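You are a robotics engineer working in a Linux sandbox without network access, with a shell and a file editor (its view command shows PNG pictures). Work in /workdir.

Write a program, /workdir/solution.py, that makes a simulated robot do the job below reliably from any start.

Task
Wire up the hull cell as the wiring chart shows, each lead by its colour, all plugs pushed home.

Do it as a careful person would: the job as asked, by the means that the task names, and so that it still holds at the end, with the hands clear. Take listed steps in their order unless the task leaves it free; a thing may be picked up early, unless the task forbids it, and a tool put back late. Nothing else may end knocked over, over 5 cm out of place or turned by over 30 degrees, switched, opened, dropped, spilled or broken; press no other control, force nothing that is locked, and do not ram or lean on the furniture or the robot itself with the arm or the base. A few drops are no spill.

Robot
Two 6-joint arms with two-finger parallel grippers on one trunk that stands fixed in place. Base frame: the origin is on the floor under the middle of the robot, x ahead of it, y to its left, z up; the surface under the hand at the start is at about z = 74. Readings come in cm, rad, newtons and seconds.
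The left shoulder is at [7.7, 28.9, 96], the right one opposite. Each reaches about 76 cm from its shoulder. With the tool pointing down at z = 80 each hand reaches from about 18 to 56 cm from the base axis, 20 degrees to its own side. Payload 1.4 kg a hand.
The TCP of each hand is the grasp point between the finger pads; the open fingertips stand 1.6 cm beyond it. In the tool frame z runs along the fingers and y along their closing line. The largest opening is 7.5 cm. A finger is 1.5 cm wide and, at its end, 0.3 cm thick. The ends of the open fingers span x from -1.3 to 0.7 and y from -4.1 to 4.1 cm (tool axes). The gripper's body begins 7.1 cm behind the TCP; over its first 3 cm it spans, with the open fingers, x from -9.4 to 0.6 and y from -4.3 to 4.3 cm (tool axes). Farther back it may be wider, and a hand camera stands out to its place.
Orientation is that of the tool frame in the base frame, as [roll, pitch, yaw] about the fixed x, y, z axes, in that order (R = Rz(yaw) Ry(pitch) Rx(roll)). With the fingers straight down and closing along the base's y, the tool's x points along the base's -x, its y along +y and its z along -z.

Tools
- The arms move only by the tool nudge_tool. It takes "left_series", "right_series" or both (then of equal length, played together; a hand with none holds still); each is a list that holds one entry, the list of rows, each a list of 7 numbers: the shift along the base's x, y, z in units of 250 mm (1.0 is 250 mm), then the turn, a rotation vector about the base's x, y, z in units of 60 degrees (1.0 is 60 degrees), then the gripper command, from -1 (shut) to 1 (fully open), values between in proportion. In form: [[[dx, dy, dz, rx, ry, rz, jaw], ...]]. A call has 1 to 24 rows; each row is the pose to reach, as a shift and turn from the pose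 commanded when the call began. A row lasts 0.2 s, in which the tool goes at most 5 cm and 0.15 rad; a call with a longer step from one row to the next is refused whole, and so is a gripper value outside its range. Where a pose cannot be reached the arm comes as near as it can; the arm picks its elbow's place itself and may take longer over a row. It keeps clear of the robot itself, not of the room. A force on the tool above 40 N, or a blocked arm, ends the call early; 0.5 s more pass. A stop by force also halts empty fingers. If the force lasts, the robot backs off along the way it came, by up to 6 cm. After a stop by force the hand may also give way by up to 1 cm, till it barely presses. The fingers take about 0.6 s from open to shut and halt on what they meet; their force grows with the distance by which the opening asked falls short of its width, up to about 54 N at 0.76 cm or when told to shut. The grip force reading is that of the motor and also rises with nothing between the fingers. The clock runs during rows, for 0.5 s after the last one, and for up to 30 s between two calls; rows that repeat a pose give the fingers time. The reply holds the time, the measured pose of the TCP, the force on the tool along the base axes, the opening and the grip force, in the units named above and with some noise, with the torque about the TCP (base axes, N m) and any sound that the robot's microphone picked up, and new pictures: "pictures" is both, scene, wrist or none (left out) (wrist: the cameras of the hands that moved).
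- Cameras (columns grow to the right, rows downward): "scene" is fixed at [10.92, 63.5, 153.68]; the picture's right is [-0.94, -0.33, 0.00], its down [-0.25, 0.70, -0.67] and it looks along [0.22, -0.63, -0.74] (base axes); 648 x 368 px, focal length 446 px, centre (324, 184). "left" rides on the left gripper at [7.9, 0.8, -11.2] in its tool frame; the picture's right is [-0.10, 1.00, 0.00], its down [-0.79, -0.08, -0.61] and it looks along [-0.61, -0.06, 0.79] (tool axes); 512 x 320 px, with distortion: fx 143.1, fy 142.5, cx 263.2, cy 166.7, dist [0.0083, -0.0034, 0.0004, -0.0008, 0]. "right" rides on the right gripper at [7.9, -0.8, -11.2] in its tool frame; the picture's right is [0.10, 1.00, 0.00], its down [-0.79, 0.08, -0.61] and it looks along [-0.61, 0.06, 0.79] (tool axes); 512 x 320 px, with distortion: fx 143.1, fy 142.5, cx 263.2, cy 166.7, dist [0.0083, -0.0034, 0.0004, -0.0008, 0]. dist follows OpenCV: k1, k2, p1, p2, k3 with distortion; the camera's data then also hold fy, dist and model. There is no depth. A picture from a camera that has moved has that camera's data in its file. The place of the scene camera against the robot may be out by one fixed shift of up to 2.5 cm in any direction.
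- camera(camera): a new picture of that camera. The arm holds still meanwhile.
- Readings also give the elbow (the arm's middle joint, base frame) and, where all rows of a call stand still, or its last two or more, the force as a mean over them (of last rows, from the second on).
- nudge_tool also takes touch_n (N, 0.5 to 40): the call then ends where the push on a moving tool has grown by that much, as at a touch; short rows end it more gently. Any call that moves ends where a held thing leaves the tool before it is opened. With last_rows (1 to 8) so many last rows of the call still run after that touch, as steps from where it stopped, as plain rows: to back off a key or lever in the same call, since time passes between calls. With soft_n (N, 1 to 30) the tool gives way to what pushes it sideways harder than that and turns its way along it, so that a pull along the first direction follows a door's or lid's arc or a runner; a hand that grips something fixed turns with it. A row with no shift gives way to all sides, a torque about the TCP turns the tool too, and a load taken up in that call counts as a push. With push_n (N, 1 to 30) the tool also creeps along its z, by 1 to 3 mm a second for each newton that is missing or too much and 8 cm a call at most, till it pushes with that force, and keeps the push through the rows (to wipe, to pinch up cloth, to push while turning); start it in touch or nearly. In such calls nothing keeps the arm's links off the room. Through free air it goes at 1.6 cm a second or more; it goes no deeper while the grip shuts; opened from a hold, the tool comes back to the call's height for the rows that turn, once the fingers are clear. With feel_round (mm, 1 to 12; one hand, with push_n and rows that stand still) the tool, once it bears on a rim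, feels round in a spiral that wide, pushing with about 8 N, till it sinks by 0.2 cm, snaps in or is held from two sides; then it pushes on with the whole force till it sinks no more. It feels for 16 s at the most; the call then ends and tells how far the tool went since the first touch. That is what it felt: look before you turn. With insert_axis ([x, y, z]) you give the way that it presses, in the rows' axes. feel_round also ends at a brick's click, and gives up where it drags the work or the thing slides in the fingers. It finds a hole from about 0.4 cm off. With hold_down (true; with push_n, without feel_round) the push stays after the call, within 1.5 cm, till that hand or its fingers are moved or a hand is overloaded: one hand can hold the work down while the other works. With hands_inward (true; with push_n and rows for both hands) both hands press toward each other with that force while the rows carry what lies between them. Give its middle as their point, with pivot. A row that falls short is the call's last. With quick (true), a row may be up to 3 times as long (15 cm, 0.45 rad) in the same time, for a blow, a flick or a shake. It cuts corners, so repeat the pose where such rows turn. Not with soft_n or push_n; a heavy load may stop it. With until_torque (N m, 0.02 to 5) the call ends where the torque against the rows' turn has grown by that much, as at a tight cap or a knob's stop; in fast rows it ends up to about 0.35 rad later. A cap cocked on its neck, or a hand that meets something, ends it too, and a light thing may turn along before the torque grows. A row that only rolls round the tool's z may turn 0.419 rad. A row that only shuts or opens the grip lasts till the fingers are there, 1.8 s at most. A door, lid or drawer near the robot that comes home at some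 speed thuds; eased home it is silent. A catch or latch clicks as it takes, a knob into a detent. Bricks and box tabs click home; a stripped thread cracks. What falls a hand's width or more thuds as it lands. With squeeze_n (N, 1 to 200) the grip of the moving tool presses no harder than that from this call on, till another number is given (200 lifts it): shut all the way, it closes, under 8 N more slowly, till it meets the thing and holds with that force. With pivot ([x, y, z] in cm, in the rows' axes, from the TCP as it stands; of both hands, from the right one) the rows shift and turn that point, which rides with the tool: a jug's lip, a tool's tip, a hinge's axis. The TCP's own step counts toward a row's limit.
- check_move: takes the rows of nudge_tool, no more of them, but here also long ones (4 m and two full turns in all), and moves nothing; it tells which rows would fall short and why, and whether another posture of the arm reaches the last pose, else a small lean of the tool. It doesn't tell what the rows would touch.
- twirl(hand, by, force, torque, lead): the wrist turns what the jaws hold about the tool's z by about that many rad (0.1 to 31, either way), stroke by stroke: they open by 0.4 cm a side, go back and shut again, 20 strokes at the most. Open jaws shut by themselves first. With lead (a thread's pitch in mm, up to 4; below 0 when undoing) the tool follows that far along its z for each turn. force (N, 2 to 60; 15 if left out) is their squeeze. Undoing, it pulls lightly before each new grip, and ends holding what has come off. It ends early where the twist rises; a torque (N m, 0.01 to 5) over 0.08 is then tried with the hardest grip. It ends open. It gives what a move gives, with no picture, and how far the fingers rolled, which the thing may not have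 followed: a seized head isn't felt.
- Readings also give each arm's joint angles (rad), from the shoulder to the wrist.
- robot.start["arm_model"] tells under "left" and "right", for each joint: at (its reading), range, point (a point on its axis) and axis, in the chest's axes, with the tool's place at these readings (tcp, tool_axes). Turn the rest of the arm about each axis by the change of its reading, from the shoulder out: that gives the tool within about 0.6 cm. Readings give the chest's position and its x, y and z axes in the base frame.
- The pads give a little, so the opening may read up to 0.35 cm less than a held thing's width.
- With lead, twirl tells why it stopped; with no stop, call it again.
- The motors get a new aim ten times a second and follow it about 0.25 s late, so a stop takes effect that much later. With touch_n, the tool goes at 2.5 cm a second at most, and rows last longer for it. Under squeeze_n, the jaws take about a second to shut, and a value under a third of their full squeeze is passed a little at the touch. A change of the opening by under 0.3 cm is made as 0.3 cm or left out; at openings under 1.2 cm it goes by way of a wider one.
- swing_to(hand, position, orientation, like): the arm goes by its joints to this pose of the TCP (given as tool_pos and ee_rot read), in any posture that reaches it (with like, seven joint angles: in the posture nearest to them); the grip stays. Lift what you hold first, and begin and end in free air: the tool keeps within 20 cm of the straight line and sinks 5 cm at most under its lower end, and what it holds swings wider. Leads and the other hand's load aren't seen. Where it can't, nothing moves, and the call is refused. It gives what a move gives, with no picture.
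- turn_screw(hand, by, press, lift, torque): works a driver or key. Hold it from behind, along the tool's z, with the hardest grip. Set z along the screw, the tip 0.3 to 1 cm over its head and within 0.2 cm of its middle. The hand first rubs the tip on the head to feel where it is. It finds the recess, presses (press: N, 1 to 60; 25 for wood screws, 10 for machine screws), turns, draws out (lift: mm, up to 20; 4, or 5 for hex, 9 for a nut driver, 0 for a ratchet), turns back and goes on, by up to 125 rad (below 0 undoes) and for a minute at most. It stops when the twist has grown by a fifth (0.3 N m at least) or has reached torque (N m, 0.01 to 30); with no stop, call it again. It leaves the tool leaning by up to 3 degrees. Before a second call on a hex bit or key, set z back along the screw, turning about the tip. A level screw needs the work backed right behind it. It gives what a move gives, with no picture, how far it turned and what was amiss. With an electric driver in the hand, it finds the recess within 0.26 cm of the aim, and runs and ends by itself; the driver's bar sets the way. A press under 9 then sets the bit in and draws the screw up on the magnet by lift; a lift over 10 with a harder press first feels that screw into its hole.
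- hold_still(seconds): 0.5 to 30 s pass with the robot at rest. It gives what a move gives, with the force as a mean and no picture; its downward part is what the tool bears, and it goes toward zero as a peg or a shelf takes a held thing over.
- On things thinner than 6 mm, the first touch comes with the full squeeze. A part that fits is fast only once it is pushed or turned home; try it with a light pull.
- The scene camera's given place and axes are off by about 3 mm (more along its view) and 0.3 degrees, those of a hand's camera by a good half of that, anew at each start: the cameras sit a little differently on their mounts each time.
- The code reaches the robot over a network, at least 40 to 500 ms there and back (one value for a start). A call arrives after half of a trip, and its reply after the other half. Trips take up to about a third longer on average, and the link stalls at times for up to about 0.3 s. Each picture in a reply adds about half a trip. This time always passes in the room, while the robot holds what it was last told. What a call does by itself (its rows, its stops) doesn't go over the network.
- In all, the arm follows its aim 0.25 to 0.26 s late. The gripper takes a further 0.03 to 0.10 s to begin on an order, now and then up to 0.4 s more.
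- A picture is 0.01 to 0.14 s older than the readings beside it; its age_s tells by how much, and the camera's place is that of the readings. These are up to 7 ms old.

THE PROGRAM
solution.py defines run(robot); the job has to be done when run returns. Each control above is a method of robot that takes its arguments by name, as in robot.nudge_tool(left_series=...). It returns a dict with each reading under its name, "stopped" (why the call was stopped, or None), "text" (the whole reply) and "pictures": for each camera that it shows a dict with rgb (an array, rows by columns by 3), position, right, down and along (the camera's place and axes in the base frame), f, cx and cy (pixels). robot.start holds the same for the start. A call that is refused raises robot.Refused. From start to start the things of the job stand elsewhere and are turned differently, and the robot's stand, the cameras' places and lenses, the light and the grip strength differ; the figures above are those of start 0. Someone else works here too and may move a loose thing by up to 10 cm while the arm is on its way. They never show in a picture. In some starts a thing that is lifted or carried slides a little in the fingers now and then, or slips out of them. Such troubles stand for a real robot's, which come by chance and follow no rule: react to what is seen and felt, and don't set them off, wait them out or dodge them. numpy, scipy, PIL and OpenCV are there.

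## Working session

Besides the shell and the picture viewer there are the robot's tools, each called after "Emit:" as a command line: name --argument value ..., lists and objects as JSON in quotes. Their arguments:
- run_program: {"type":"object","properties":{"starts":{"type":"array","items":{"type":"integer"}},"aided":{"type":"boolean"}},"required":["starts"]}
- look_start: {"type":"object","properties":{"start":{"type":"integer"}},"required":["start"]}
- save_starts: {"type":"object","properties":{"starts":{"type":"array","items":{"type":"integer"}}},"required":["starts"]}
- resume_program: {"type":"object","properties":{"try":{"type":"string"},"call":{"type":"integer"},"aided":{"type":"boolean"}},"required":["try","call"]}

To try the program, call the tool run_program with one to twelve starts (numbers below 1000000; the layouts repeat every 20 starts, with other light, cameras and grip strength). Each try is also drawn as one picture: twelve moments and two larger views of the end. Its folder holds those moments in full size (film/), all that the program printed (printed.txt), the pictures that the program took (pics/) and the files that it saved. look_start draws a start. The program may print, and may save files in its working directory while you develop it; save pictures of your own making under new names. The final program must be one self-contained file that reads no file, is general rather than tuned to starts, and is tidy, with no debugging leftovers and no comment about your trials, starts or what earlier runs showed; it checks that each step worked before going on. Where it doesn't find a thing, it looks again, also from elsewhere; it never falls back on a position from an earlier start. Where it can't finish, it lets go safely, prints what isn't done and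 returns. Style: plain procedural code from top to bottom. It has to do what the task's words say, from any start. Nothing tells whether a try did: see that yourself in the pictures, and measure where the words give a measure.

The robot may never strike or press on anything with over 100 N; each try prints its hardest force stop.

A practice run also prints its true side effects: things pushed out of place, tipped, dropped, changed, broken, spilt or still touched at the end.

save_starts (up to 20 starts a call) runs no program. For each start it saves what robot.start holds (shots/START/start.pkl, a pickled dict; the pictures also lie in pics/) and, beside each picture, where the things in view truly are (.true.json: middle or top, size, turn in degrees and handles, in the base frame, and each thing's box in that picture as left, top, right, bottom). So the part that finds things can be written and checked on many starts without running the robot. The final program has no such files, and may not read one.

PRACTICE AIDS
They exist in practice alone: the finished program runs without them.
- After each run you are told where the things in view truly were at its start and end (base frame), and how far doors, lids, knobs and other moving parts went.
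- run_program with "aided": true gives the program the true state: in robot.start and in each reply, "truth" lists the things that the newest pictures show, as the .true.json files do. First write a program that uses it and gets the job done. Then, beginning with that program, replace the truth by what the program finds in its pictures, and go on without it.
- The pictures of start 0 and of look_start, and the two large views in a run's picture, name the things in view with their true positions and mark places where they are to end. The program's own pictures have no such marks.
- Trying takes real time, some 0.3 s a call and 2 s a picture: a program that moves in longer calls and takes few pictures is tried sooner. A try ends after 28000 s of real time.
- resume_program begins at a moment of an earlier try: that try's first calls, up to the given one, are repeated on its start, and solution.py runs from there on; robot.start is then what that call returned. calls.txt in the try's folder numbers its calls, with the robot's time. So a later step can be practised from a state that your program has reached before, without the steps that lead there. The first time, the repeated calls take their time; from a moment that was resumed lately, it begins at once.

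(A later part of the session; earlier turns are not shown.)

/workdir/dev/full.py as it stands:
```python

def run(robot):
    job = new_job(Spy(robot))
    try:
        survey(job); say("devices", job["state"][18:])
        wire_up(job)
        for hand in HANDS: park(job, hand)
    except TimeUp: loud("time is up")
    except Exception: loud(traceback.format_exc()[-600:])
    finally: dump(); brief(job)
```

```bash
cd /workdir; ls; cat mk.sh; wc -l parts/*.py dev/dbg.py dev/full.py dev/x8.py
```

```text
__pycache__
dev
mk.sh
parts
pics
runs
shots
solution.py
start0
tmp
#!/bin/bash
cd /workdir; cat parts/[a-y]_*.py dev/dbg.py dev/$1.py > solution.py; python -m py_compile solution.py
  243 parts/a_head.py
   21 parts/b_shapes.py
  138 parts/c_vision.py
  166 parts/d_devices.py
  127 parts/e_plugs.py
  216 parts/f_motion.py
   77 parts/g_survey.py
  210 parts/h_plan.py
  105 parts/i_pick.py
  147 parts/j_insert.py
   90 parts/k_run.py
   54 dev/dbg.py
   10 dev/full.py
   72 dev/x8.py
 1676 total
```

```bash
cd /workdir; cat parts/a_head.py parts/b_shapes.py parts/c_vision.py
```

```text
"""Wire up the Hull cell: put both plugs of each lead into the sockets that the chart names.

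Lengths are in cm, angles in rad, poses are 4 x 4 matrices in the base frame. A plug's frame has its
origin in the middle of the body and x along the pin. A device's frame has its origin on the table
under the middle of the front panel and x pointing into the device.
"""
import functools
import itertools

import cv2
import numpy as np
from scipy import ndimage
from scipy.linalg import block_diag
from scipy.optimize import least_squares
from scipy.spatial.transform import Rotation

DEG = np.pi / 180
HANDS = ("left", "right")
SIDE = {"left": 1, "right": -1}
OTHER = {"left": "right", "right": "left"}
TABLE = 74.0

# The wiring chart, left socket first. Each socket is ringed in the colour of its lead.
CHART = {"black": ("MINUS", "CATHODE"), "blue": ("HEAT", "HEATER"),
         "yellow": ("ANODE", "OUT"), "red": ("PLUS", "IN")}
LEAD_LENGTH = {"black": 42.0, "blue": 42.0, "yellow": 34.0, "red": 50.0}
# Depth, width and height of each device.
DEVICES = {"rectifier": (16.0, 18.0, 10.3), "hull cell": (12.0, 17.0, 14.2), "ammeter": (11.0, 12.5, 12.8)}
# Device, ring colour and distance to the left of the panel's middle.
SOCKETS = {"MINUS": ("rectifier", "black", 5.5), "HEAT": ("rectifier", "blue", 0.0),
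           "PLUS": ("rectifier", "red", -5.5), "CATHODE": ("hull cell", "black", 5.5),
           "HEATER": ("hull cell", "blue", 0.0), "ANODE": ("hull cell", "yellow", -5.5),
           "OUT": ("ammeter", "yellow", 3.0), "IN": ("ammeter", "red", -3.0)}
SOCKET_HEIGHT = 4.2
RING_RADIUS = 1.0
BODY = 1.6      # half the length of a plug's body
HALF = 0.7      # half its width
PIN = 1.4       # length of the pin
SLEEVE = 1.2    # length of the sleeve round the cord
CLOSE = 24.0    # from nearer than this a plug is seen well
SLAB = (np.eye(4), (-20, -44, 79), (16.3, 44, 86))    # the robot's own deck, which overhangs the table

JOINTS = [0, 1, 3, 4, 5, 6]
FRICTION = np.array([0.006, 0.014, 0.006, 0.009, 0.012, 0.006])    # how far each joint trails its aim
STIFFNESS = np.array([80.0, 80.0, 80.0, 20.0, 15.0, 15.0])         # N m per rad
BACKLASH = np.array([0.18, 0.0, 0.0, 0.03, 0.06, 0.08]) * DEG      # how far each joint trails its reading
SLACK = np.array([0.1, 0.12, 0.15, 0.25, 0.3, 0.3]) * DEG          # what is left unexplained in a posture


# ---------------------------------------------------------------- geometry

def turn(vector):
    return cv2.Rodrigues(np.asarray(vector, float))[0]


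def turn_vector(rotation):
    return cv2.Rodrigues(np.ascontiguousarray(rotation))[0].ravel()


def pose(position=(0, 0, 0), rotation=np.eye(3)):
    matrix = np.eye(4)
    matrix[:3, :3], matrix[:3, 3] = rotation, position
    return matrix


def flat_pose(x, y, z, yaw):
    return pose((x, y, z), turn((0, 0, yaw)))


def inverse(frame):
    return pose(-frame[:3, 3] @ frame[:3, :3], frame[:3, :3].T)


def carry(frame, points):
    return np.asarray(points, float) @ frame[:3, :3].T + frame[:3, 3]


def shifted(frame, shift):
    return pose(frame[:3, 3] + shift, frame[:3, :3])


def difference(goal, frame):
    """Shift and rotation vector that take frame to goal."""
    return np.r_[goal[:3, 3] - frame[:3, 3], turn_vector(goal[:3, :3] @ frame[:3, :3].T)]


def distance_between(frame, other):
    return np.linalg.norm(frame[:3, 3] - other[:3, 3])


def between(frame, goal, share):
    step = difference(goal, frame) * share
    return pose(frame[:3, 3] + step[:3], turn(step[3:]) @ frame[:3, :3])


def heading(frame):
    return np.arctan2(frame[1, 0], frame[0, 0])


def wrapped(angle):
    return (angle + np.pi) % (2 * np.pi) - np.pi


def hand_pose(position, yaw=0.0, tilt=0.0, lean=0.0):
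    """Fingers down, tilted forward, leant about the forward line, then turned by yaw."""
    return pose(position, turn((0, 0, yaw)) @ turn((lean, 0, 0)) @ turn((0, -tilt, 0)) @ np.diag([-1.0, 1, -1]))


def doubt(*spreads):
    return np.diag(np.square(spreads))


def box_distance(points, box):
    """Signed distance of points from a box given as (frame, low corner, high corner)."""
    frame, low, high = box
    local = carry(inverse(frame), points)
    out = np.maximum(np.subtract(low, local), np.subtract(local, high))
    return np.linalg.norm(np.maximum(out, 0), axis=-1) + np.minimum(out.max(-1), 0)


def box_hides(eye, points, box):
    """Which points lie behind the box when seen from eye."""
    frame, low, high = box
    start = carry(inverse(frame), eye)
    ray = carry(inverse(frame), points) - start + 1e-9
    a, b = (low - start) / ray, (high - start) / ray
    enter, leave = np.minimum(a, b).max(-1), np.maximum(a, b).min(-1)
    return (enter < leave) & (enter < 1) & (leave > 0)


# ---------------------------------------------------------------- arm model

def forward(arm, joints):
    """Tool pose, and a point on and the direction of each joint's axis."""
    rotation, shift = np.eye(3), np.zeros(3)
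    points, axes = np.empty((6, 3)), np.empty((6, 3))
    for j in range(6):
        points[j], axes[j] = rotation @ arm["points"][j] + shift, rotation @ arm["axes"][j]
        step = turn(axes[j] * (joints[j] - arm["at"][j]))
        rotation, shift = step @ rotation, step @ (shift - points[j]) + points[j]
    return pose(shift, rotation) @ arm["tool"], points, axes


def jacobian(arm, joints):
    tool, points, axes = forward(arm, joints)
    return tool, np.vstack([np.cross(axes, tool[:3, 3] - points).T, axes.T])


def solve(arm, goal, joints):
    """Joint angles that put the tool at goal, starting the search from joints; or None."""
    weight = np.array([0.05, 0.05, 0.05, 1, 1, 1])
    for _ in range(25):
        tool, slope = jacobian(arm, joints)
        error, slope = difference(goal, tool) * weight, slope * weight[:, None]
        if np.abs(error).max() < 1e-4:
            return joints
        step = np.linalg.solve(slope.T @ slope + 3e-4 * np.eye(6), slope.T @ error)
        new = np.clip(joints + step * min(1, 0.7 / np.abs(step).max()), arm["low"] - 0.1, arm["high"] + 0.1)
        if np.abs(new - joints).max() < 0.05 * min(np.abs(error).max(), 0.1):
            return None
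        joints = new
    return None


def read_pose(reply, hand):
    return pose(reply[hand + "_tool_pos"], Rotation.from_euler("xyz", reply[hand + "_ee_rot"]).as_matrix())


def new_arm(start, hand):
    model = start["arm_model"][hand]
    chest = pose(start["chest position"], np.array(start["chest axes"]).T)
    axes = np.array(model["axis"])[JOINTS] @ chest[:3, :3].T
    low, high = np.array(model["range"])[JOINTS].T
    tool_axes = Rotation.from_matrix(np.array(model["tool_axes"]).T).as_matrix()
    picture = start["pictures"][hand]
    camera_axes = np.array([picture["right"], picture["down"], picture["along"]]).T
    camera = pose(picture["position"], Rotation.from_matrix(camera_axes).as_matrix())
    return {"at": np.array(model["at"])[JOINTS], "low": low, "high": high,
            "points": carry(chest, np.array(model["point"])[JOINTS]),
            "axes": axes / np.linalg.norm(axes, axis=1, keepdims=True),
            "tool": chest @ pose(model["tcp"], tool_axes),
            "mount": inverse(read_pose(start, hand)) @ camera,
            "joints": np.array(start[hand + "_joint angles"])[JOINTS],
            "aim": np.array(start[hand + "_joint angles"])[JOINTS], "lash": np.zeros(6), "slack": np.zeros(6),
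            "droop": np.zeros(6), "opening": start[hand + "_finger_gap"], "held": None}


def new_job(robot):
    """All that is known. The state holds each arm's joint offsets and shift, and each device's x, y and yaw."""
    spread = np.tile(np.r_[np.array([0.7, 1, 1, 3, 2, 4]) * DEG, 0.7, 0.7, 0.6], 2)
    job = {"robot": robot, "arms": {hand: new_arm(robot.start, hand) for hand in HANDS},
           "state": np.zeros(27), "covariance": np.diag(np.r_[spread, np.tile([30, 30, 1], 3)] ** 2),
           "found": set(), "plugged": set(), "loose": [], "decoys": [], "misses": [],
           "leads": {colour: {"lost at": np.array([30.0, 0.0]), "searches": 0, "shifts": 0} for colour in CHART}}
    take_in(job, robot.start)
    return job


def take_in(job, reply):
    """Store a reply; the joint angles are refined by the tool's pose, which is read more finely."""
    job["reply"] = reply
    for hand, arm in job["arms"].items():
        joints = np.array(reply[hand + "_joint angles"])[JOINTS]
        tool, slope = jacobian(arm, joints)
        weight = np.array([0.3, 0.3, 0.3, 1, 1, 1])
        slope, error = slope * weight[:, None], difference(read_pose(reply, hand), tool) * weight
        joints = joints + np.linalg.solve(slope.T @ slope + 0.1 * np.eye(6), slope.T @ error)
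        arm["lash"] = np.clip(arm["lash"] - (joints - arm["joints"]), -BACKLASH, BACKLASH)
        arm["joints"], arm["gap"] = joints, reply[hand + "_finger_gap"]


def arm_part(hand):
    return slice(9 * HANDS.index(hand), 9 * HANDS.index(hand) + 9)


def device_part(device):
    return slice(18 + 3 * list(DEVICES).index(device), 21 + 3 * list(DEVICES).index(device))


def true_pose(job, hand, joints, state):
    errors = state[arm_part(hand)]
    return shifted(forward(job["arms"][hand], joints + errors[:6])[0], errors[6:])


def tool_pose(job, hand):
    """Where the tool truly is."""
    arm = job["arms"][hand]
    return true_pose(job, hand, arm["joints"] + arm["lash"] + arm["slack"], job["state"])


def device_pose(state, device):
    x, y, yaw = state[device_part(device)]
    return flat_pose(x, y, TABLE, yaw)


def socket_pose(state, socket):
    device, _, offset = SOCKETS[socket]
    return device_pose(state, device) @ pose((0, offset, SOCKET_HEIGHT))


def sockets_of(device):
    return [socket for socket in SOCKETS if SOCKETS[socket][0] == device]


# ---------------------------------------------------------------- shapes

def circle(x, radius, count=16):
    angles = np.arange(count) * 2 * np.pi / count
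    return np.c_[np.full(count, x), radius * np.cos(angles), radius * np.sin(angles)]


def plug_shape():
    """The corners of a plug's two convex parts: the body with its rounded edges, and the sleeve."""
    signs = np.array(list(itertools.product((-1, 1), repeat=3)))
    body = np.vstack([signs * (np.array([BODY, HALF, HALF]) - 0.15 * (1 - row)) for row in np.eye(3)])
    return [body, np.vstack([circle(-BODY, 0.5), circle(-BODY - SLEEVE, 0.28)])]


def finger_shape(gap):
    """The corners of the convex parts of the fingers in the tool frame: both tips, then both roots."""
    tip = [(0.7, 0.0, 1.6), (0.7, 0.25, 1.6), (-1.3, 0.1, 1.6), (0.45, 0.85, -0.75), (-3.2, 0.2, -0.75)]
    root = [(0.45, 0.85, -0.75), (-3.2, 0.2, -0.75), (0.45, 2.8, -5.0), (0.7, 2.6, -7.0), (-9.4, 0.2, -4.8)]
    return [(np.array(part) + (0, gap / 2, 0)) * (1, side, 1) for part in (tip, root) for side in (1, -1)]


# ---------------------------------------------------------------- pictures

def new_view(job, hand, picture):
    """A hand camera's picture with its pose and colour maps.

    "tone" is near 1 on a lead's colour whatever the shade; "level" mixes linearly and serves for edges.
    """
    rgb = picture["rgb"].astype(np.float32)
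    grey = rgb.mean(2)
    low, high = np.percentile(grey, (55, 95))
    red, green, blue = np.moveaxis(rgb / np.median(rgb[(grey >= low) & (grey <= high)], axis=0), 2, 0)
    top = np.maximum(np.maximum(red, green), blue)
    level = {"red": red - np.maximum(green, blue), "yellow": np.minimum(red, green) - blue,
             "blue": blue - 0.75 * red - 0.25 * green, "black": 1 - (red + green + blue) / 3}
    tone = {colour: np.clip((level[colour] / (top + 0.08) - floor) / 0.25, 0, 1)
            for colour, floor in (("red", 0.22), ("yellow", 0.2), ("blue", 0.2))}
    tone["black"] = np.clip((0.66 - top) / 0.24, 0, 1) * (1 - np.max(list(tone.values()), axis=0))
    arm, tool = job["arms"][hand], tool_pose(job, hand)
    return {"hand": hand, "lens": picture, "tone": tone, "level": level, "bright": top, "gap": arm["gap"],
            "green": (green - red) / (top + 0.08), "tool": tool, "camera": tool @ arm["mount"]}


def without_shadows(view):
    """The view with only what is narrow, grey and darker than its surroundings counted as black."""
    smooth = cv2.GaussianBlur(view["bright"], (0, 0), 1) + 1e-3
    ground, darkest = cv2.morphologyEx(smooth, cv2.MORPH_CLOSE, np.ones((31, 31))), cv2.erode(smooth, np.ones((11, 11)))
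    narrow = np.clip((0.8 - view["bright"] / ground) / 0.2, 0, 1)
    narrow *= np.clip((0.55 - (view["bright"] - darkest) / (ground - darkest + 1e-3)) / 0.3, 0, 1)
    grey = np.clip((0.22 - cv2.GaussianBlur(view["green"], (0, 0), 1.5)) / 0.1, 0, 1)
    return dict(view, tone=dict(view["tone"], black=view["tone"]["black"] * narrow * grey))


def project(lens, camera, points):
    local = (points - camera[:3, 3]) @ camera[:3, :3]
    depth = np.maximum(local[..., 2], 1e-2)
    a, b = local[..., 0] / depth, local[..., 1] / depth
    k1, k2, p1, p2, k3 = lens["dist"]
    r2 = np.minimum(a * a + b * b, 6)
    scale = 1 + r2 * (k1 + r2 * (k2 + r2 * k3))
    return np.stack([lens["cx"] + lens["f"] * (a * scale + 2 * p1 * a * b + p2 * (r2 + 2 * a * a)),
                     lens["cy"] + lens["fy"] * (b * scale + 2 * p2 * a * b + p1 * (r2 + 2 * b * b))], -1)


def pixels_of(view, points):
    return project(view["lens"], view["camera"], points)


def rays_of(view, pixels):
    """Base frame directions through pixels, scaled to unit depth."""
    lens = view["lens"]
    matrix = np.array([[lens["f"], 0, lens["cx"]], [0, lens["fy"], lens["cy"]], [0, 0, 1]])
    plain = cv2.undistortPoints(np.asarray(pixels, float)[:, None], matrix, np.asarray(lens["dist"], float))[:, 0]
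    return np.c_[plain, np.ones(len(plain))] @ view["camera"][:3, :3].T


def sample(image, pixels, beyond=0.0):
    return ndimage.map_coordinates(image, [pixels[..., 1], pixels[..., 0]], order=1, cval=beyond)


def outline(pixels):
    return pixels[cv2.convexHull(pixels.astype(np.float32), returnPoints=False).ravel()]


def outlines(view, frame, parts):
    return [outline(pixels_of(view, carry(frame, part))) for part in parts]


def sides(polygon):
    """Each side's length and outward normal."""
    side = np.roll(polygon, -1, 0) - polygon
    length = np.hypot(*side.T) + 1e-9
    return length, np.c_[side[:, 1], -side[:, 0]] / length[:, None]


def outside(polygons, pixels):
    """How far pixels lie outside a union of convex polygons (below 0: inside)."""
    distance = np.full(pixels.shape[:-1], 1e3)
    for polygon in polygons:
        normals = sides(polygon)[1]
        distance = np.minimum(distance, (pixels @ normals.T - (polygon * normals).sum(1)).max(-1))
    return distance


def rim(polygons):
    """Points about a pixel apart round the union of polygons, with their outward normals."""
    points, normals = [], []
    for polygon in polygons:
        length, normal = sides(polygon)
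        ends = np.cumsum(length)
        spots = np.linspace(0, ends[-1], int(np.clip(ends[-1], 16, 200)), endpoint=False)
        side = np.searchsorted(ends, spots)
        back = (ends[side] - spots) / length[side]
        points.append(polygon[side] * back[:, None] + np.roll(polygon, -1, 0)[side] * (1 - back[:, None]))
        normals.append(normal[side])
    points, normals = np.vstack(points), np.vstack(normals)
    free = outside(polygons, points + normals) > 0.3
    return points[free], normals[free]


def edges_near(view, colour, polygons, covers, reach):
    """Where the colour ends, within reach of the polygons' rim and clear of the covers."""
    points, normals = rim(polygons)
    steps = np.arange(-reach - 1, reach + 1.01, 0.5)
    profile = sample(view["level"][colour], points[:, None] + normals[:, None] * steps[:, None], np.nan)
    fall = np.nan_to_num(profile[:, :-2] - profile[:, 2:])
    best = fall[:, 1:-1].argmax(1) + 1
    before, peak, after = (fall[np.arange(len(fall)), best + k] for k in (-1, 0, 1))
    offset = steps[best + 1] + 0.25 * (after - before) / np.maximum(2 * peak - before - after, 1e-6)
    edges = points + normals * offset[:, None]
    good = (peak >= np.maximum(before, after)) & (peak > 0.035)
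    good &= sample(view["tone"][colour], edges - 1.5 * normals) > 0.3
    good &= sample(view["tone"][colour], edges + 2 * normals, 1.0) < (0.9 if colour == "black" else 0.6)
    return edges[good & (np.minimum(outside(covers, edges), outside(covers, edges + 1.5 * normals)) > 1)]


def fit_outline(view, colour, shape, guess, prior, covers, reaches=(2.5, 1.5, 1.5)):
    """Fit the numbers that shape() turns into polygons to the colour's edges; prior is their covariance.

    Returns the numbers, their covariance and how many edge points agree, or None.
    """
    guess, root = np.r_[guess, -0.6], block_diag(np.linalg.cholesky(prior), 0.25)    # the last: blur, in pixels
    change = np.zeros(len(guess))

    def misfit(change):
        numbers = guess + root @ change
        error = (outside(shape(numbers[:-1]), edges) - numbers[-1]) / 0.4
        return np.r_[error / (1 + error ** 2) ** 0.35, change]

    for reach in reaches:
        edges = edges_near(view, colour, shape((guess + root @ change)[:-1]), covers, reach)
        if len(edges) < 6:
            return None
        result = least_squares(misfit, change, method="lm", xtol=1e-3, ftol=1e-3, max_nfev=100)
        change = result.x
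    covariance = root @ np.linalg.inv(result.jac.T @ result.jac) @ root.T
    agree = int((np.abs(result.fun[:len(edges)]) < 1.1).sum())
    return (guess + root @ change)[:-1], covariance[:-1, :-1], agree
```

```bash
cd /workdir; cat parts/d_devices.py parts/e_plugs.py
```

```text
# ---------------------------------------------------------------- finding the sockets

def hand_covers(view):
    """The parts of a picture that the camera's own gripper hides."""
    rail = np.array(list(itertools.product((-9.4, 1.5), (-4.6, 4.6), (-7.0, -10.0))))
    return outlines(view, view["tool"], finger_shape(view["gap"]) + [rail])


def finger_offset(view):
    """How far the fingertips show to one side of where they are expected; None if they don't stand out."""
    parts = finger_shape(view["gap"])
    fit = fit_outline(view, "black", lambda shift: outlines(view, view["tool"] @ pose((*shift, 0)), parts[:2]),
                      np.zeros(2), doubt(0.3, 0.3), outlines(view, view["tool"], parts[2:]), (4, 2.5, 1.5))
    return fit[0][1] if fit and fit[2] > 40 else None


def plug_covers(view, frames):
    return [polygon for frame in frames if carry(inverse(view["camera"]), frame[:3, 3])[2] > 3.5
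            for polygon in outlines(view, frame, plug_shape())]


def ring_match(view, colour, inner, outer):
    """How much more of the colour there is at the inner pixels than at the outer ones."""
    return sample(view["tone"][colour], inner).mean(-1) - sample(view["tone"][colour], outer).mean(-1)


def search_device(view, device):
    """The pose in which the device's panel best matches the picture, or None."""
    rings = [SOCKETS[socket][1:] for socket in sockets_of(device)]
    seeds = []
    for colour, offset in rings:
        if colour != "black":
            smooth = cv2.GaussianBlur(view["tone"][colour], (0, 0), 3)
            rows, columns = np.nonzero((smooth > 0.3) & (smooth >= ndimage.maximum_filter(smooth, 5)))
            if len(rows):
                rays = rays_of(view, np.c_[columns, rows])
                spots = (view["camera"][:3, 3] + rays[:, None] * np.geomspace(8, 55, 50)[:, None]).reshape(-1, 3)
                spots = spots[(np.abs(spots[:, 2] - TABLE - SOCKET_HEIGHT) < 4) & (np.abs(spots[:, 0] - 50) < 20)]
                for yaw in np.arange(-48, 49, 8) * DEG:
                    middle = spots - offset * np.array([-np.sin(yaw), np.cos(yaw), 0])
                    seeds.append(np.c_[middle, np.full(len(spots), yaw)])
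    if not sum(map(len, seeds)):
        return None

    def score(guesses):
        left = np.c_[-np.sin(guesses[:, 3]), np.cos(guesses[:, 3]), np.zeros(len(guesses))]

        def pixels(spots):
            return pixels_of(view, guesses[:, None, :3] + left[:, None] * spots[:, 1:2] + spots * (0, 0, 1))

        matches = [ring_match(view, colour, pixels(circle(0, 0.65, 8) + (0, offset, 0)),
                              pixels(circle(0, 1.5, 8) + (0, offset, 0))) for colour, offset in rings]
        panel = np.array([(0, offset + side, -1.5) for _, offset in rings for side in (-2.2, 2.2)])
        dark = sample(view["tone"]["black"], pixels(panel), 0.5).mean(-1)
        return (np.min(matches, axis=0) + np.mean(matches, axis=0)) / 2 - (1 - dark if device == "ammeter" else dark) / 2

    guesses = np.vstack(seeds)
    scatter = np.random.default_rng(0).normal(size=(1, 100, 4)) * (0.25, 0.25, 0.15, 3 * DEG)
    for keep in (20, 5, 2):
        best = guesses[np.argsort(-score(guesses))[:keep]]
        guesses = np.vstack([best, (best[:, None] + scatter).reshape(-1, 4)])
    scores = score(guesses)
    note("search", device, scores.max())
    x, y, z, yaw = guesses[scores.argmax()]
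    return flat_pose(x, y, z - SOCKET_HEIGHT, yaw) if scores.max() > 0.55 else None


def measure_ring(view, socket, frame, covers, reach):
    """The pixel of a socket's middle, expected at frame, with its covariance; or None."""
    colour, eye = SOCKETS[socket][1], carry(inverse(frame), view["camera"][:3, 3])
    if -eye[0] < 0.45 * np.linalg.norm(eye) or (frame[:3, 3] - view["camera"][:3, 3]) @ view["camera"][:3, 2] < 4:
        return None
    middle = pixels_of(view, frame[:3, 3])
    edge, inner, outer = (pixels_of(view, carry(frame, circle(0, radius, 24))) for radius in (RING_RADIUS, 0.65, 1.45))
    size = np.array(view["bright"].shape[::-1])
    if (outer < 0).any() or (outer >= size).any():
        return None
    inner, outer = (points[outside(covers, points) > 1.5] for points in (inner, outer))
    if min(len(inner), len(outer)) < 6:
        return None
    shifts = np.array(list(itertools.product(range(-reach, reach + 1), repeat=2)), float)
    match = ring_match(view, colour, inner + shifts[:, None], outer + shifts[:, None])
    if match.max() < 0.5:
        return None
    shift = shifts[match > match.max() - 0.05].mean(0)
    fit = fit_outline(view, colour, lambda n: [outline(middle + n[:2] + n[2] * (edge - middle))],
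                      np.r_[shift, 1], doubt(2, 2, 0.03), covers)
    if fit is None or abs(fit[0][2] - 1) > 0.2 or fit[2] < max(8, 0.2 * sides(outline(edge))[0].sum()):
        return None
    return middle + fit[0][:2], fit[1][:2, :2] + 0.2 ** 2 * np.eye(2)


def absorb(job, sightings, prior, covariance):
    """Correct the joint offsets and the devices' poses by the ring pixels measured in some pictures.

    Each picture has its own play in the joints. Rings that don't agree with the rest are struck out.
    """
    prior = np.r_[prior, np.zeros(6 * len(sightings))]
    covariance = block_diag(covariance, np.diag(np.tile(SLACK, len(sightings)) ** 2))
    state = np.r_[job["state"], prior[27:]]

    def predict(state):
        pixels = []
        for (hand, joints, lens, rings), slack in zip(sightings, state[27:].reshape(-1, 6)):
            camera = true_pose(job, hand, joints + slack, state) @ job["arms"][hand]["mount"]
            pixels += [project(lens, camera, socket_pose(state, socket)[:3, 3]) for socket in rings]
        return np.concatenate(pixels)

    while entries := [(rings, socket) for *_, rings in sightings for socket in rings]:
        seen = np.concatenate([rings[socket][0] for rings, socket in entries])
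        noise = block_diag(*[rings[socket][1] for rings, socket in entries])
        for _ in range(3):
            expected = predict(state)
            slope = np.array([predict(state + 1e-4 * row) - expected for row in np.eye(len(state))]).T / 1e-4
            surprise = seen - expected + slope @ (state - prior)
            weight = np.linalg.inv(slope @ covariance @ slope.T + noise)
            state = prior + covariance @ slope.T @ weight @ surprise
        misfit = (np.abs(weight @ surprise) / np.sqrt(np.diag(weight))).reshape(-1, 2).max(1)
        note("absorb", [e[1] for e in entries], misfit.round(1))
        if misfit.max() < 4.5:
            job["state"], job["arms"][sightings[-1][0]]["slack"] = state[:27], state[-6:]
            job["covariance"] = (covariance - covariance @ slope.T @ weight @ slope @ covariance)[:27, :27]
            return
        rings, socket = entries[misfit.argmax()]
        del rings[socket]


def place_device(job, device, frame):
    """Take frame as the device's rough pose and forget what was known of it."""
    part = device_part(device)
    job["state"][part] = frame[0, 3], frame[1, 3], heading(frame)
    job["covariance"][part, :] = job["covariance"][:, part] = 0
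    job["covariance"][part, part] = np.diag([10.0, 10.0, 0.5]) ** 2
    job["found"].add(device)


def sight_sockets(job, view, search=()):
    """Measure the free sockets in view and learn from them; the devices named in search may be anywhere."""
    held = job["arms"][view["hand"]]["held"]
    plugs = [seated_pose(job, socket) for socket in job["plugged"]] + ([view["tool"] @ held["grip"]] if held else [])
    covers = hand_covers(view) + plug_covers(view, plugs)
    rings = {}
    for device in DEVICES:
        frame = search_device(view, device) if device in search else None
        if frame is not None and device not in job["found"]:
            place_device(job, device, frame)
        if device in job["found"]:
            frame = device_pose(job["state"], device) if frame is None else frame
            for socket in sockets_of(device):
                spot = frame @ pose((0, SOCKETS[socket][2], SOCKET_HEIGHT))
                ring = None if socket in job["plugged"] else measure_ring(view, socket, spot, covers, 6)
                if ring is not None:
                    rings[socket] = ring
    arm = job["arms"][view["hand"]]
    sighting = (view["hand"], arm["joints"] + arm["lash"], view["lens"], rings)
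    absorb(job, [sighting], job["state"], job["covariance"])
    view["tool"] = tool_pose(job, view["hand"])
    view["camera"] = view["tool"] @ arm["mount"]
    view["covers"] = hand_covers(view) + plug_covers(view, [seated_pose(job, socket) for socket in job["plugged"]])
    return sighting


def seated_pose(job, socket):
    return socket_pose(job["state"], socket) @ pose((-BODY, 0, 0))


# ---------------------------------------------------------------- finding the plugs

def device_boxes(job):
    return [(device_pose(job["state"], device), (0, -width / 2, 0), (depth, width / 2, height))
            for device, (depth, width, height) in DEVICES.items() if device in job["found"]]


def free_sockets(job, colour):
    return [socket for socket in CHART[colour] if socket not in job["plugged"]]


def in_sight(job, view, spots, limit):
    """Which spots the picture shows, from no farther than limit."""
    eye, free = view["camera"][:3, 3], np.ones(view["bright"].shape, np.float32)
    for polygon in view["covers"]:
        cv2.fillConvexPoly(free, polygon.round().astype(np.int32), 0)
    distance = np.linalg.norm(spots - eye, axis=-1)
    seen = (sample(cv2.erode(free, np.ones((7, 7))), pixels_of(view, spots)) > 0.9) & (distance < limit)
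    seen &= (spots - eye) @ view["camera"][:3, 2] > 0.35 * distance
    for box in device_boxes(job) + [SLAB]:
        seen &= ~box_hides(eye, spots, box)
    return seen


def cord_behind(view, colour, frame):
    """How clearly a cord of the colour leads away from the sleeve, from 0 to 1."""
    bends, bearings = np.meshgrid(np.linspace(-0.25, 0.25, 11), np.linspace(-0.5, 0.5, 15))
    angles = bearings.reshape(-1, 1) + bends.reshape(-1, 1) * np.arange(6)
    along = np.stack([-np.cos(angles), np.sin(angles), 0 * angles], -1)
    line = np.cumsum(along, 1) - (BODY + SLEEVE, 0, 0.3)
    across = np.cross((0, 0, 0.9), along)
    level = view["level"][colour]
    middle, left, right = (sample(level, pixels_of(view, carry(frame, line + side * across)), np.nan) for side in (0, 1, -1))
    ridge = (middle - np.maximum(left, right)) / max(0.7 * sample(level, pixels_of(view, frame[None, :3, 3]))[0], 0.1)
    ridge = np.minimum(ridge, 2 * sample(view["tone"][colour], pixels_of(view, carry(frame, line))))
    return np.nan_to_num(np.clip(ridge, -0.3, 1), nan=0.35).mean(1).max()


def match_plug(view, colour, spot, yaws):
    """The score and pose of the plug lying near spot that best matches the picture."""
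    eye, tone, best = view["camera"][:3, 3], view["tone"][colour], (-1, None)
    scale = view["lens"]["f"] / ((spot - eye) @ view["camera"][:3, 2])
    shifts = np.array(list(itertools.product(np.arange(-0.6, 0.61, 0.2), repeat=2))) * scale
    body = np.array(list(itertools.product((-1.2, -0.4, 0.4, 1.2), (-0.45, 0.45), (-0.45, 0.45))))
    neck = np.array([(-BODY - 0.4, 0, 0), (-BODY - 0.8, 0, 0), (-BODY - SLEEVE, 0, 0)])
    for yaw in yaws:
        frame = flat_pose(*spot, yaw)
        points, normals = rim(outlines(view, frame, plug_shape()))
        around = (points + normals * max(0.3 * scale, 1.5))[::len(points) // 30 + 1]
        around = around[outside(view["covers"], around) > 2]
        if len(around) > 8:
            inside, sleeve = (sample(tone, pixels_of(view, carry(frame, part)) + shifts[:, None]).mean(1)
                              for part in (body, neck))
            score = 0.8 * inside + 0.2 * sleeve - sample(tone, around + shifts[:, None]).mean(1)
            ray = rays_of(view, [pixels_of(view, spot) + shifts[score.argmax()]])[0]
            frame = flat_pose(*(eye + ray * (spot[2] - eye[2]) / ray[2]), yaw)
            best = max(best, (score.max() + 0.3 * cord_behind(view, colour, frame), frame), key=lambda entry: entry[0])
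    return best


def fit_plug(view, colour, frame, prior, covers, reaches=(2.5, 1.5, 1.5)):
    """Refine a plug's pose; prior is the covariance of its shifts and turns, about its own axes."""
    def moved(numbers):
        return frame @ pose(numbers[:3], turn(numbers[3:]))

    fit = fit_outline(view, colour, lambda numbers: outlines(view, moved(numbers), plug_shape()),
                      np.zeros(6), prior, covers, reaches)
    if fit is None:
        return None
    points = rim(outlines(view, moved(fit[0]), plug_shape()))[0]
    points = points[((points > 3) & (points + 4 < view["bright"].shape[::-1])).all(1)]
    return {"colour": colour, "pose": moved(fit[0]), "doubt": fit[1], "view": view,
            "range": np.linalg.norm(frame[:3, 3] - view["camera"][:3, 3]),
            "share": fit[2] / max((outside(covers, points) > 2.5).sum(), 12)}


def best_start(view, colour, frame, shifts, covers):
    """The plug's pose after whichever of the shifts, in its own axes, lays its outline best round the colour."""
    def score(start):
        points, normals = rim(outlines(view, start, plug_shape()))
        free = outside(covers, points + 2 * normals) > 1
        inner, outer = (sample(view["tone"][colour], (points + step * normals)[free]) for step in (-1.5, 2))
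        return (inner - outer).sum() / max(free.sum(), 12)

    return max((frame @ pose(shift) for shift in shifts), key=score)


def plugs_in(view, colour, spots, seen):
    """The plugs of a colour that lie at any of the seen spots, which form a grid over the table."""
    tone = sample(view["tone"][colour], pixels_of(view, spots))
    heap = cv2.GaussianBlur(tone, (0, 0), 2.4)
    peak = heap - cv2.GaussianBlur(tone, (0, 0), 8)
    seen = seen & (heap > 0.55) & (peak > 0.25) & (peak >= ndimage.maximum_filter(peak, 13))
    plugs = []
    for spot in spots[seen][np.argsort(-peak[seen])][:8]:
        score, frame = match_plug(view, colour, spot, np.arange(0, 360, 15) * DEG)
        plug = None
        if score > 0.65:
            plug = fit_plug(view, colour, frame, doubt(0.6, 0.6, 0.2, 0.05, 0.06, 0.2), view["covers"])
        note("plug", colour, spot, score, plug and plug["share"], plug and cord_behind(view, colour, plug["pose"]), plug and plug["pose"][:3, 3], plug and heading(plug["pose"]) / DEG, plug and plug["range"])
        if plug and plug["share"] > 0.5 and cord_behind(view, colour, plug["pose"]) > 0.25:
            if all(distance_between(plug["pose"], other["pose"]) > 1.2 for other in plugs):
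                plugs.append(plug)
    return plugs


def note_plugs(job, view):
    """Bring the list of loose plugs up to date, and return those that the view shows."""
    view = without_shadows(view)
    spots = np.stack(np.meshgrid(np.arange(13, 66, 0.25), np.arange(-60, 65, 0.25), TABLE + HALF, indexing="ij"), -1)[:, :, 0]
    seen = in_sight(job, view, spots, 34)
    found = [plug for colour in CHART if free_sockets(job, colour) for plug in plugs_in(view, colour, spots, seen)
             if plug["range"] < CLOSE or not any(is_same(plug, decoy) for decoy in job["decoys"])]
    job["loose"] = found + [old for old in job["loose"] if not any(is_same(old, plug) for plug in found)
                            and not in_sight(job, view, old["pose"][None, :3, 3], CLOSE)[0]]
    return found


def is_same(plug, other):
    return plug["colour"] == other["colour"] and distance_between(plug["pose"], other["pose"]) < 4


def forget(job, plug):
    job["loose"] = [other for other in job["loose"] if other is not plug]
    job["leads"][plug["colour"]]["lost at"] = plug["pose"][:2, 3]
```

```bash
cd /workdir; cat parts/f_motion.py parts/g_survey.py
```

```text
# ---------------------------------------------------------------- moving

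class Trouble(Exception):
    """A step didn't work."""


def joints_for(job, hand, goal, near=None, margin=0.04):
    """The readings at which the tool truly is at goal, or None if it is out of reach."""
    arm, errors = job["arms"][hand], job["state"][arm_part(hand)]
    offsets = errors[:6] + arm["slack"]
    if near is None:
        away = goal[:3, 3] - 15 * goal[:3, 2] - arm["points"][0]
        near = np.array([-SIDE[hand] * np.arctan2(away[1], away[0]), 0.6, 1.2, 0.6, np.pi / 2, 0]) - offsets
    joints = solve(arm, shifted(goal, -errors[6:]), near + offsets)
    if joints is None or (joints - offsets < arm["low"] + margin).any() or (joints - offsets > arm["high"] - margin).any():
        return None
    return joints - offsets


def pose_at(job, hand, joints):
    return true_pose(job, hand, joints + job["arms"][hand]["slack"], job["state"])


@functools.cache
def hand_points(gap):
    """Points all over the fingers, the gripper's body, the wrist and the camera, in the tool frame."""
    gap, shares = max(gap, 2 * HALF), np.linspace(0, 1, 6)[:, None]
    fingers = [a + shares * (b - a) for part in finger_shape(gap) for a, b in itertools.combinations(part, 2)]
    body = list(itertools.product(np.linspace(-9.4, 0.6, 5), np.linspace(-4.6, 4.6, 5), (-7.1, -10.1)))
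    wrist = [circle(z, 3.8, 8)[:, ::-1] - (4.4, 0, 0) for z in (-13, -17, -21)]
    camera = list(itertools.product((4.5, 7.2, 9.9), (-2, 0, 2), (-10.3, -13.3)))
    return np.vstack(fingers + [body, camera] + wrist)


def obstacles(job, hand):
    """Boxes that a hand has to keep out of."""
    plugs = [(seated_pose(job, socket), (-BODY - SLEEVE - 1, -HALF, -HALF), (BODY, HALF, HALF))
             for socket in job["plugged"]]
    other = (tool_pose(job, OTHER[hand]), (-10, -5, -24), (10, 5, 2))
    return device_boxes(job) + plugs + [SLAB, other]


def clearance(tool, points, boxes):
    return min(box_distance(carry(tool, points), box).min() for box in boxes)


def deck_clearance(job, hand, tool):
    """The hand's distance from the robot's deck, as it truly is and as the robot reckons it."""
    joints = joints_for(job, hand, tool, margin=-0.1)
    frames = [tool] if joints is None else [tool, forward(job["arms"][hand], joints)[0]]
    return min(clearance(frame, hand_points(2 * HALF), [SLAB]) for frame in frames)


def line_to(job, hand, start, goal, joints, margin=0.02):
    """Joint angles along a straight line of the tool, or None."""
    step = difference(goal, start)
    count = int(max(np.linalg.norm(step[:3]) / 2, np.linalg.norm(step[3:]) / 0.1)) + 1
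    path = []
    for share in np.arange(1, count + 1) / count:
        joints = joints_for(job, hand, between(start, goal, share), joints, margin)
        if joints is None:
            return None
        path.append(joints)
    return path


def sweep_to(job, hand, start, goal):
    """Joint angles along a straight line of the joints."""
    count = int(np.abs(goal - start).sum() / 0.08) + 1
    return list(start + (goal - start) * (np.arange(1, count + 1) / count)[:, None])


def route(job, hand, goal):
    """A short path to goal that keeps clear of everything known and doesn't stretch the held lead."""
    arm, start = job["arms"][hand], tool_pose(job, hand)
    end = joints_for(job, hand, goal, margin=0.02)
    if end is None:
        return None
    points, boxes, held = hand_points(arm["opening"]), obstacles(job, hand), arm["held"]
    if held:
        points = np.vstack([points, carry(held["grip"], [(x, 0, -HALF) for x in (-BODY, BODY, BODY + PIN)])])
    ends = [(frame[:3, 3], clearance(frame, points, boxes), carry(frame, points)[:, 2].min() - TABLE)
            for frame in (start, goal)]

    def is_clear(path):
        for joints in path or []:
            tool = pose_at(job, hand, joints)
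            gain = [0.15 * np.linalg.norm(tool[:3, 3] - place) - 0.2 for place, _, _ in ends]
            if clearance(tool, points, boxes) < min(2.0, ends[0][1] + gain[0], ends[1][1] + gain[1]):
                return False
            if carry(tool, points)[:, 2].min() - TABLE < min(6.0, ends[0][2] + gain[0], ends[1][2] + gain[1]):
                return False
            if held and held["anchor"] is not None:
                if np.linalg.norm(tool[:3, 3] - held["anchor"]) > max(held["range"], *(
                        np.linalg.norm(place - held["anchor"]) + 1 for place, _, _ in ends)):
                    return False
        return path is not None

    path = line_to(job, hand, start, goal, arm["joints"])
    if is_clear(path):
        return path
    for height, inward in itertools.product((0, 84, 88, 93, 99, 105), (0, 0.5, 1)):
        ways = [shifted(frame, (inward * (30 - frame[0, 3]), 0, max(height - frame[2, 3], 0))) for frame in (start, goal)]
        rise = line_to(job, hand, start, ways[0], arm["joints"], 0)
        fall = line_to(job, hand, goal, ways[1], end, 0)
        if is_clear(rise) and is_clear(fall):
            for across in (line_to(job, hand, *ways, rise[-1]), sweep_to(job, hand, rise[-1], fall[-1])):
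                if is_clear(across):
                    return rise + across + fall[::-1] + [end]
    return None


def nudge(job, hand, steps):
    """Send rows given as shifts and rotation vectors from the pose now commanded."""
    jaw = job["arms"][hand]["opening"] / 3.75 - 1
    rows = [[*map(float, step[:3] / 25), *map(float, step[3:] / (60 * DEG)), float(np.clip(jaw, -1, 1))] for step in steps]
    try:
        take_in(job, job["robot"].nudge_tool(**{hand + "_series": [rows]}))
    except job["robot"].Refused as refusal:
        raise Trouble("a move was refused: " + str(refusal)) from refusal
    if job["reply"]["stopped"]:
        job["arms"][hand]["aim"] = job["arms"][hand]["joints"]
        raise Trouble("the arm was stopped: " + str(job["reply"]["stopped"]))


def drive(job, hand, aims):
    """Give the joints these aims one after another."""
    arm = job["arms"][hand]
    rows, frames = [arm["aim"]], [forward(arm, arm["aim"])[0]]
    for aim in aims + aims[-1:]:
        step, last = difference(forward(arm, aim)[0], frames[-1]), rows[-1]
        count = int(max(np.linalg.norm(step[:3]) / 4.5, np.linalg.norm(step[3:]) / 0.135)) + 1
        rows += [last + (aim - last) * k / count for k in range(1, count + 1)]
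        frames += [forward(arm, row)[0] for row in rows[-count:]]
    for first in range(0, len(rows) - 1, 24):
        nudge(job, hand, [difference(frame, frames[first]) for frame in frames[first + 1:first + 25]])
    arm["aim"] = aims[-1]


def follow(job, hand, path):
    """Run along joint angles; each joint is aimed past its goal by what friction and play will take."""
    arm = job["arms"][hand]
    aims, joints, lead = [], arm["joints"] + arm["lash"], np.clip(arm["aim"] - arm["joints"], -FRICTION, FRICTION)
    for goal in path:
        moves = np.abs(goal - joints) > 0.0015
        lead = np.where(moves, np.sign(goal - joints) * (FRICTION + BACKLASH), lead)
        joints = np.where(moves, goal, joints)
        aims.append(joints + lead)
    drive(job, hand, aims)
    note("lag", hand, (arm["aim"] - arm["joints"]) * 1e3)


def slide(job, hand, goal):
    """Go in a straight line, as far as it is in reach."""
    start = tool_pose(job, hand)
    for share in (1, 0.8, 0.6, 0.4):
        path = line_to(job, hand, start, between(start, goal, share), job["arms"][hand]["joints"], 0)
        if path is not None:
            return follow(job, hand, path)
    return None


def travel(job, hand, goal):
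    path = route(job, hand, goal)
    if path is None:
        raise Trouble("there is no clear way")
    follow(job, hand, path)
    job["arms"][hand]["droop"] *= 0.5
    if distance_between(tool_pose(job, hand), goal) > 3:
        raise Trouble("the hand didn't get there")


def shake(job, hand, middle, rows, ramp):
    """Aim at middle with a slight, dying shake that frees the joints of their friction.

    The joints swing against one another, so that the tool itself hardly does.
    """
    arm, count = job["arms"][hand], np.arange(rows)
    slope = jacobian(arm, middle)[1][:3] * [[1], [1], [2]]
    swings = [FRICTION * (first, 1, *rest) for first, *rest in itertools.product((1, -1), repeat=5)]
    swing = min(swings, key=lambda swing: np.linalg.norm(slope @ swing))
    shares, sizes = np.minimum((count + 1) / ramp, 1), np.linspace(3.0, 0.4, rows) * (-1) ** count
    drive(job, hand, [arm["aim"] + (middle - arm["aim"]) * share + size * swing for share, size in zip(shares, sizes)] + [middle])


def settle(job, hand, goal, tolerance):
    """Bring the tool exactly to a nearby goal in free air, and learn how far the joints droop there."""
    arm = job["arms"][hand]
    joints = joints_for(job, hand, goal, arm["joints"], 0)
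    if joints is None:
        raise Trouble("a pose is out of reach")
    if distance_between(tool_pose(job, hand), goal) > 3:
        slide(job, hand, goal)
    for _ in range(3):
        shake(job, hand, joints + arm["droop"], 13, 4)
        arm["droop"] = np.clip(arm["droop"] + 0.6 * (joints - arm["joints"]), -2 * FRICTION, 2 * FRICTION)
        note("settle", hand, difference(goal, tool_pose(job, hand))[:3], arm["droop"] * 1e3)
        if distance_between(tool_pose(job, hand), goal) < tolerance:
            return
    if distance_between(tool_pose(job, hand), goal) > 1:
        raise Trouble("the hand didn't get there")


def set_fingers(job, hand, opening):
    job["arms"][hand]["opening"] = opening
    nudge(job, hand, [np.zeros(6)] * 3)


def look(job, hand, search=()):
    """Take a picture with a hand's camera, and learn from the sockets that it shows."""
    view = new_view(job, hand, job["robot"].camera(camera=hand)["pictures"][hand])
    view["sighting"] = sight_sockets(job, view, search)
    seen(job, view)
    return view


# ---------------------------------------------------------------- getting to know the bench

def rise(job, hand, height=84.0):
    """Lift the hand, slanting away from what stands close by."""
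    tool, boxes = tool_pose(job, hand), obstacles(job, hand)
    points, up = hand_points(job["arms"][hand]["opening"]), height - tool[2, 3]
    if up > 1.5:
        goals = [shifted(tool, (slant * up, 0, up)) for slant in (0, 0.4, -0.4, 0.8, -0.8)]
        slide(job, hand, max(goals, key=lambda goal: min(
            [1.5] + [clearance(between(tool, goal, share), points, boxes) for share in (0.3, 0.6, 1)])))


def park(job, hand):
    if SIDE[hand] * tool_pose(job, hand)[1, 3] < 40 or tool_pose(job, hand)[2, 3] < 97:
        rise(job, hand)
        travel(job, hand, hand_pose((27, 44 * SIDE[hand], 101), -20 * DEG * SIDE[hand]))


def look_from(job, hand, goal, search=()):
    """The view from goal, or None if the hand can't get there."""
    park(job, OTHER[hand])
    try:
        rise(job, hand)
        job["arms"][hand]["opening"] = 7.5
        travel(job, hand, goal)
    except Trouble as trouble:
        note("look_from", trouble)
        return None
    return look(job, hand, search)


def survey(job):
    """Find the devices, and by the sight of their sockets from many postures how the arms truly stand."""
    prior, covariance, sightings = job["state"].copy(), job["covariance"], []
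    for hand in HANDS:
        offsets = []
        for x, y, z, yaw, tilt in ((30, 12, 94, 0, 45), (32, -10, 94, -10, 40), (32, 0, 96, -30, 25),
                                   (34, 16, 94, 25, 35), (35, 14, 85, -25, 45), (35, -6, 85, 0, 45),
                                   (32, -14, 88, -55, 40)):
            view = look_from(job, hand, hand_pose((x, y * SIDE[hand], z), yaw * SIDE[hand] * DEG, tilt * DEG), DEVICES)
            if view:
                sightings.append(view["sighting"])
                offsets.append(finger_offset(view))
        offset = np.median([offset for offset in offsets if offset is not None] or [0])
        job["arms"][hand]["mount"] = shifted(job["arms"][hand]["mount"], (0, -offset, 0))
        note("mount", offset, offsets)
    if len(job["found"]) < len(DEVICES):
        raise Trouble("a device is not to be seen")
    absorb(job, sightings, np.r_[prior[:18], job["state"][18:]], covariance)


def is_missing(job, colour):
    return len(free_sockets(job, colour)) > sum(plug["colour"] == colour for plug in job["loose"])


def hand_for(job, y):
    """The hand to look with at y: the one that is at work, if it reaches so far."""
    hand = min(HANDS, key=lambda hand: tool_pose(job, hand)[2, 3])
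    return hand if SIDE[hand] * y > -12 else OTHER[hand]


def search_table(job, colours):
    """Look over the table, each time from other places, till no plug of these colours is missing."""
    lead = job["leads"][colours[0]]
    ahead, z, tilt, swing = ((3, 88, 0, 0), (-2, 88, -10, 30), (7, 86, 10, -40), (8, 90, 0, -70))[lead["searches"] % 4]
    x, stations = np.clip(lead["lost at"][0] + ahead, 27, 42), [8, -8, 24, -24, 40, -40]
    for colour in colours:
        job["leads"][colour]["searches"] += 1
    while stations and any(is_missing(job, colour) for colour in colours):
        y = min(stations, key=lambda y: abs(y - lead["lost at"][1]) + 20 * (hand_for(job, y) != hand_for(job, 0)))
        stations.remove(y)
        hand = hand_for(job, y)
        view = look_from(job, hand, hand_pose((x, y, z), swing * SIDE[hand] * DEG, tilt * DEG))
        if view:
            note_plugs(job, view)
```

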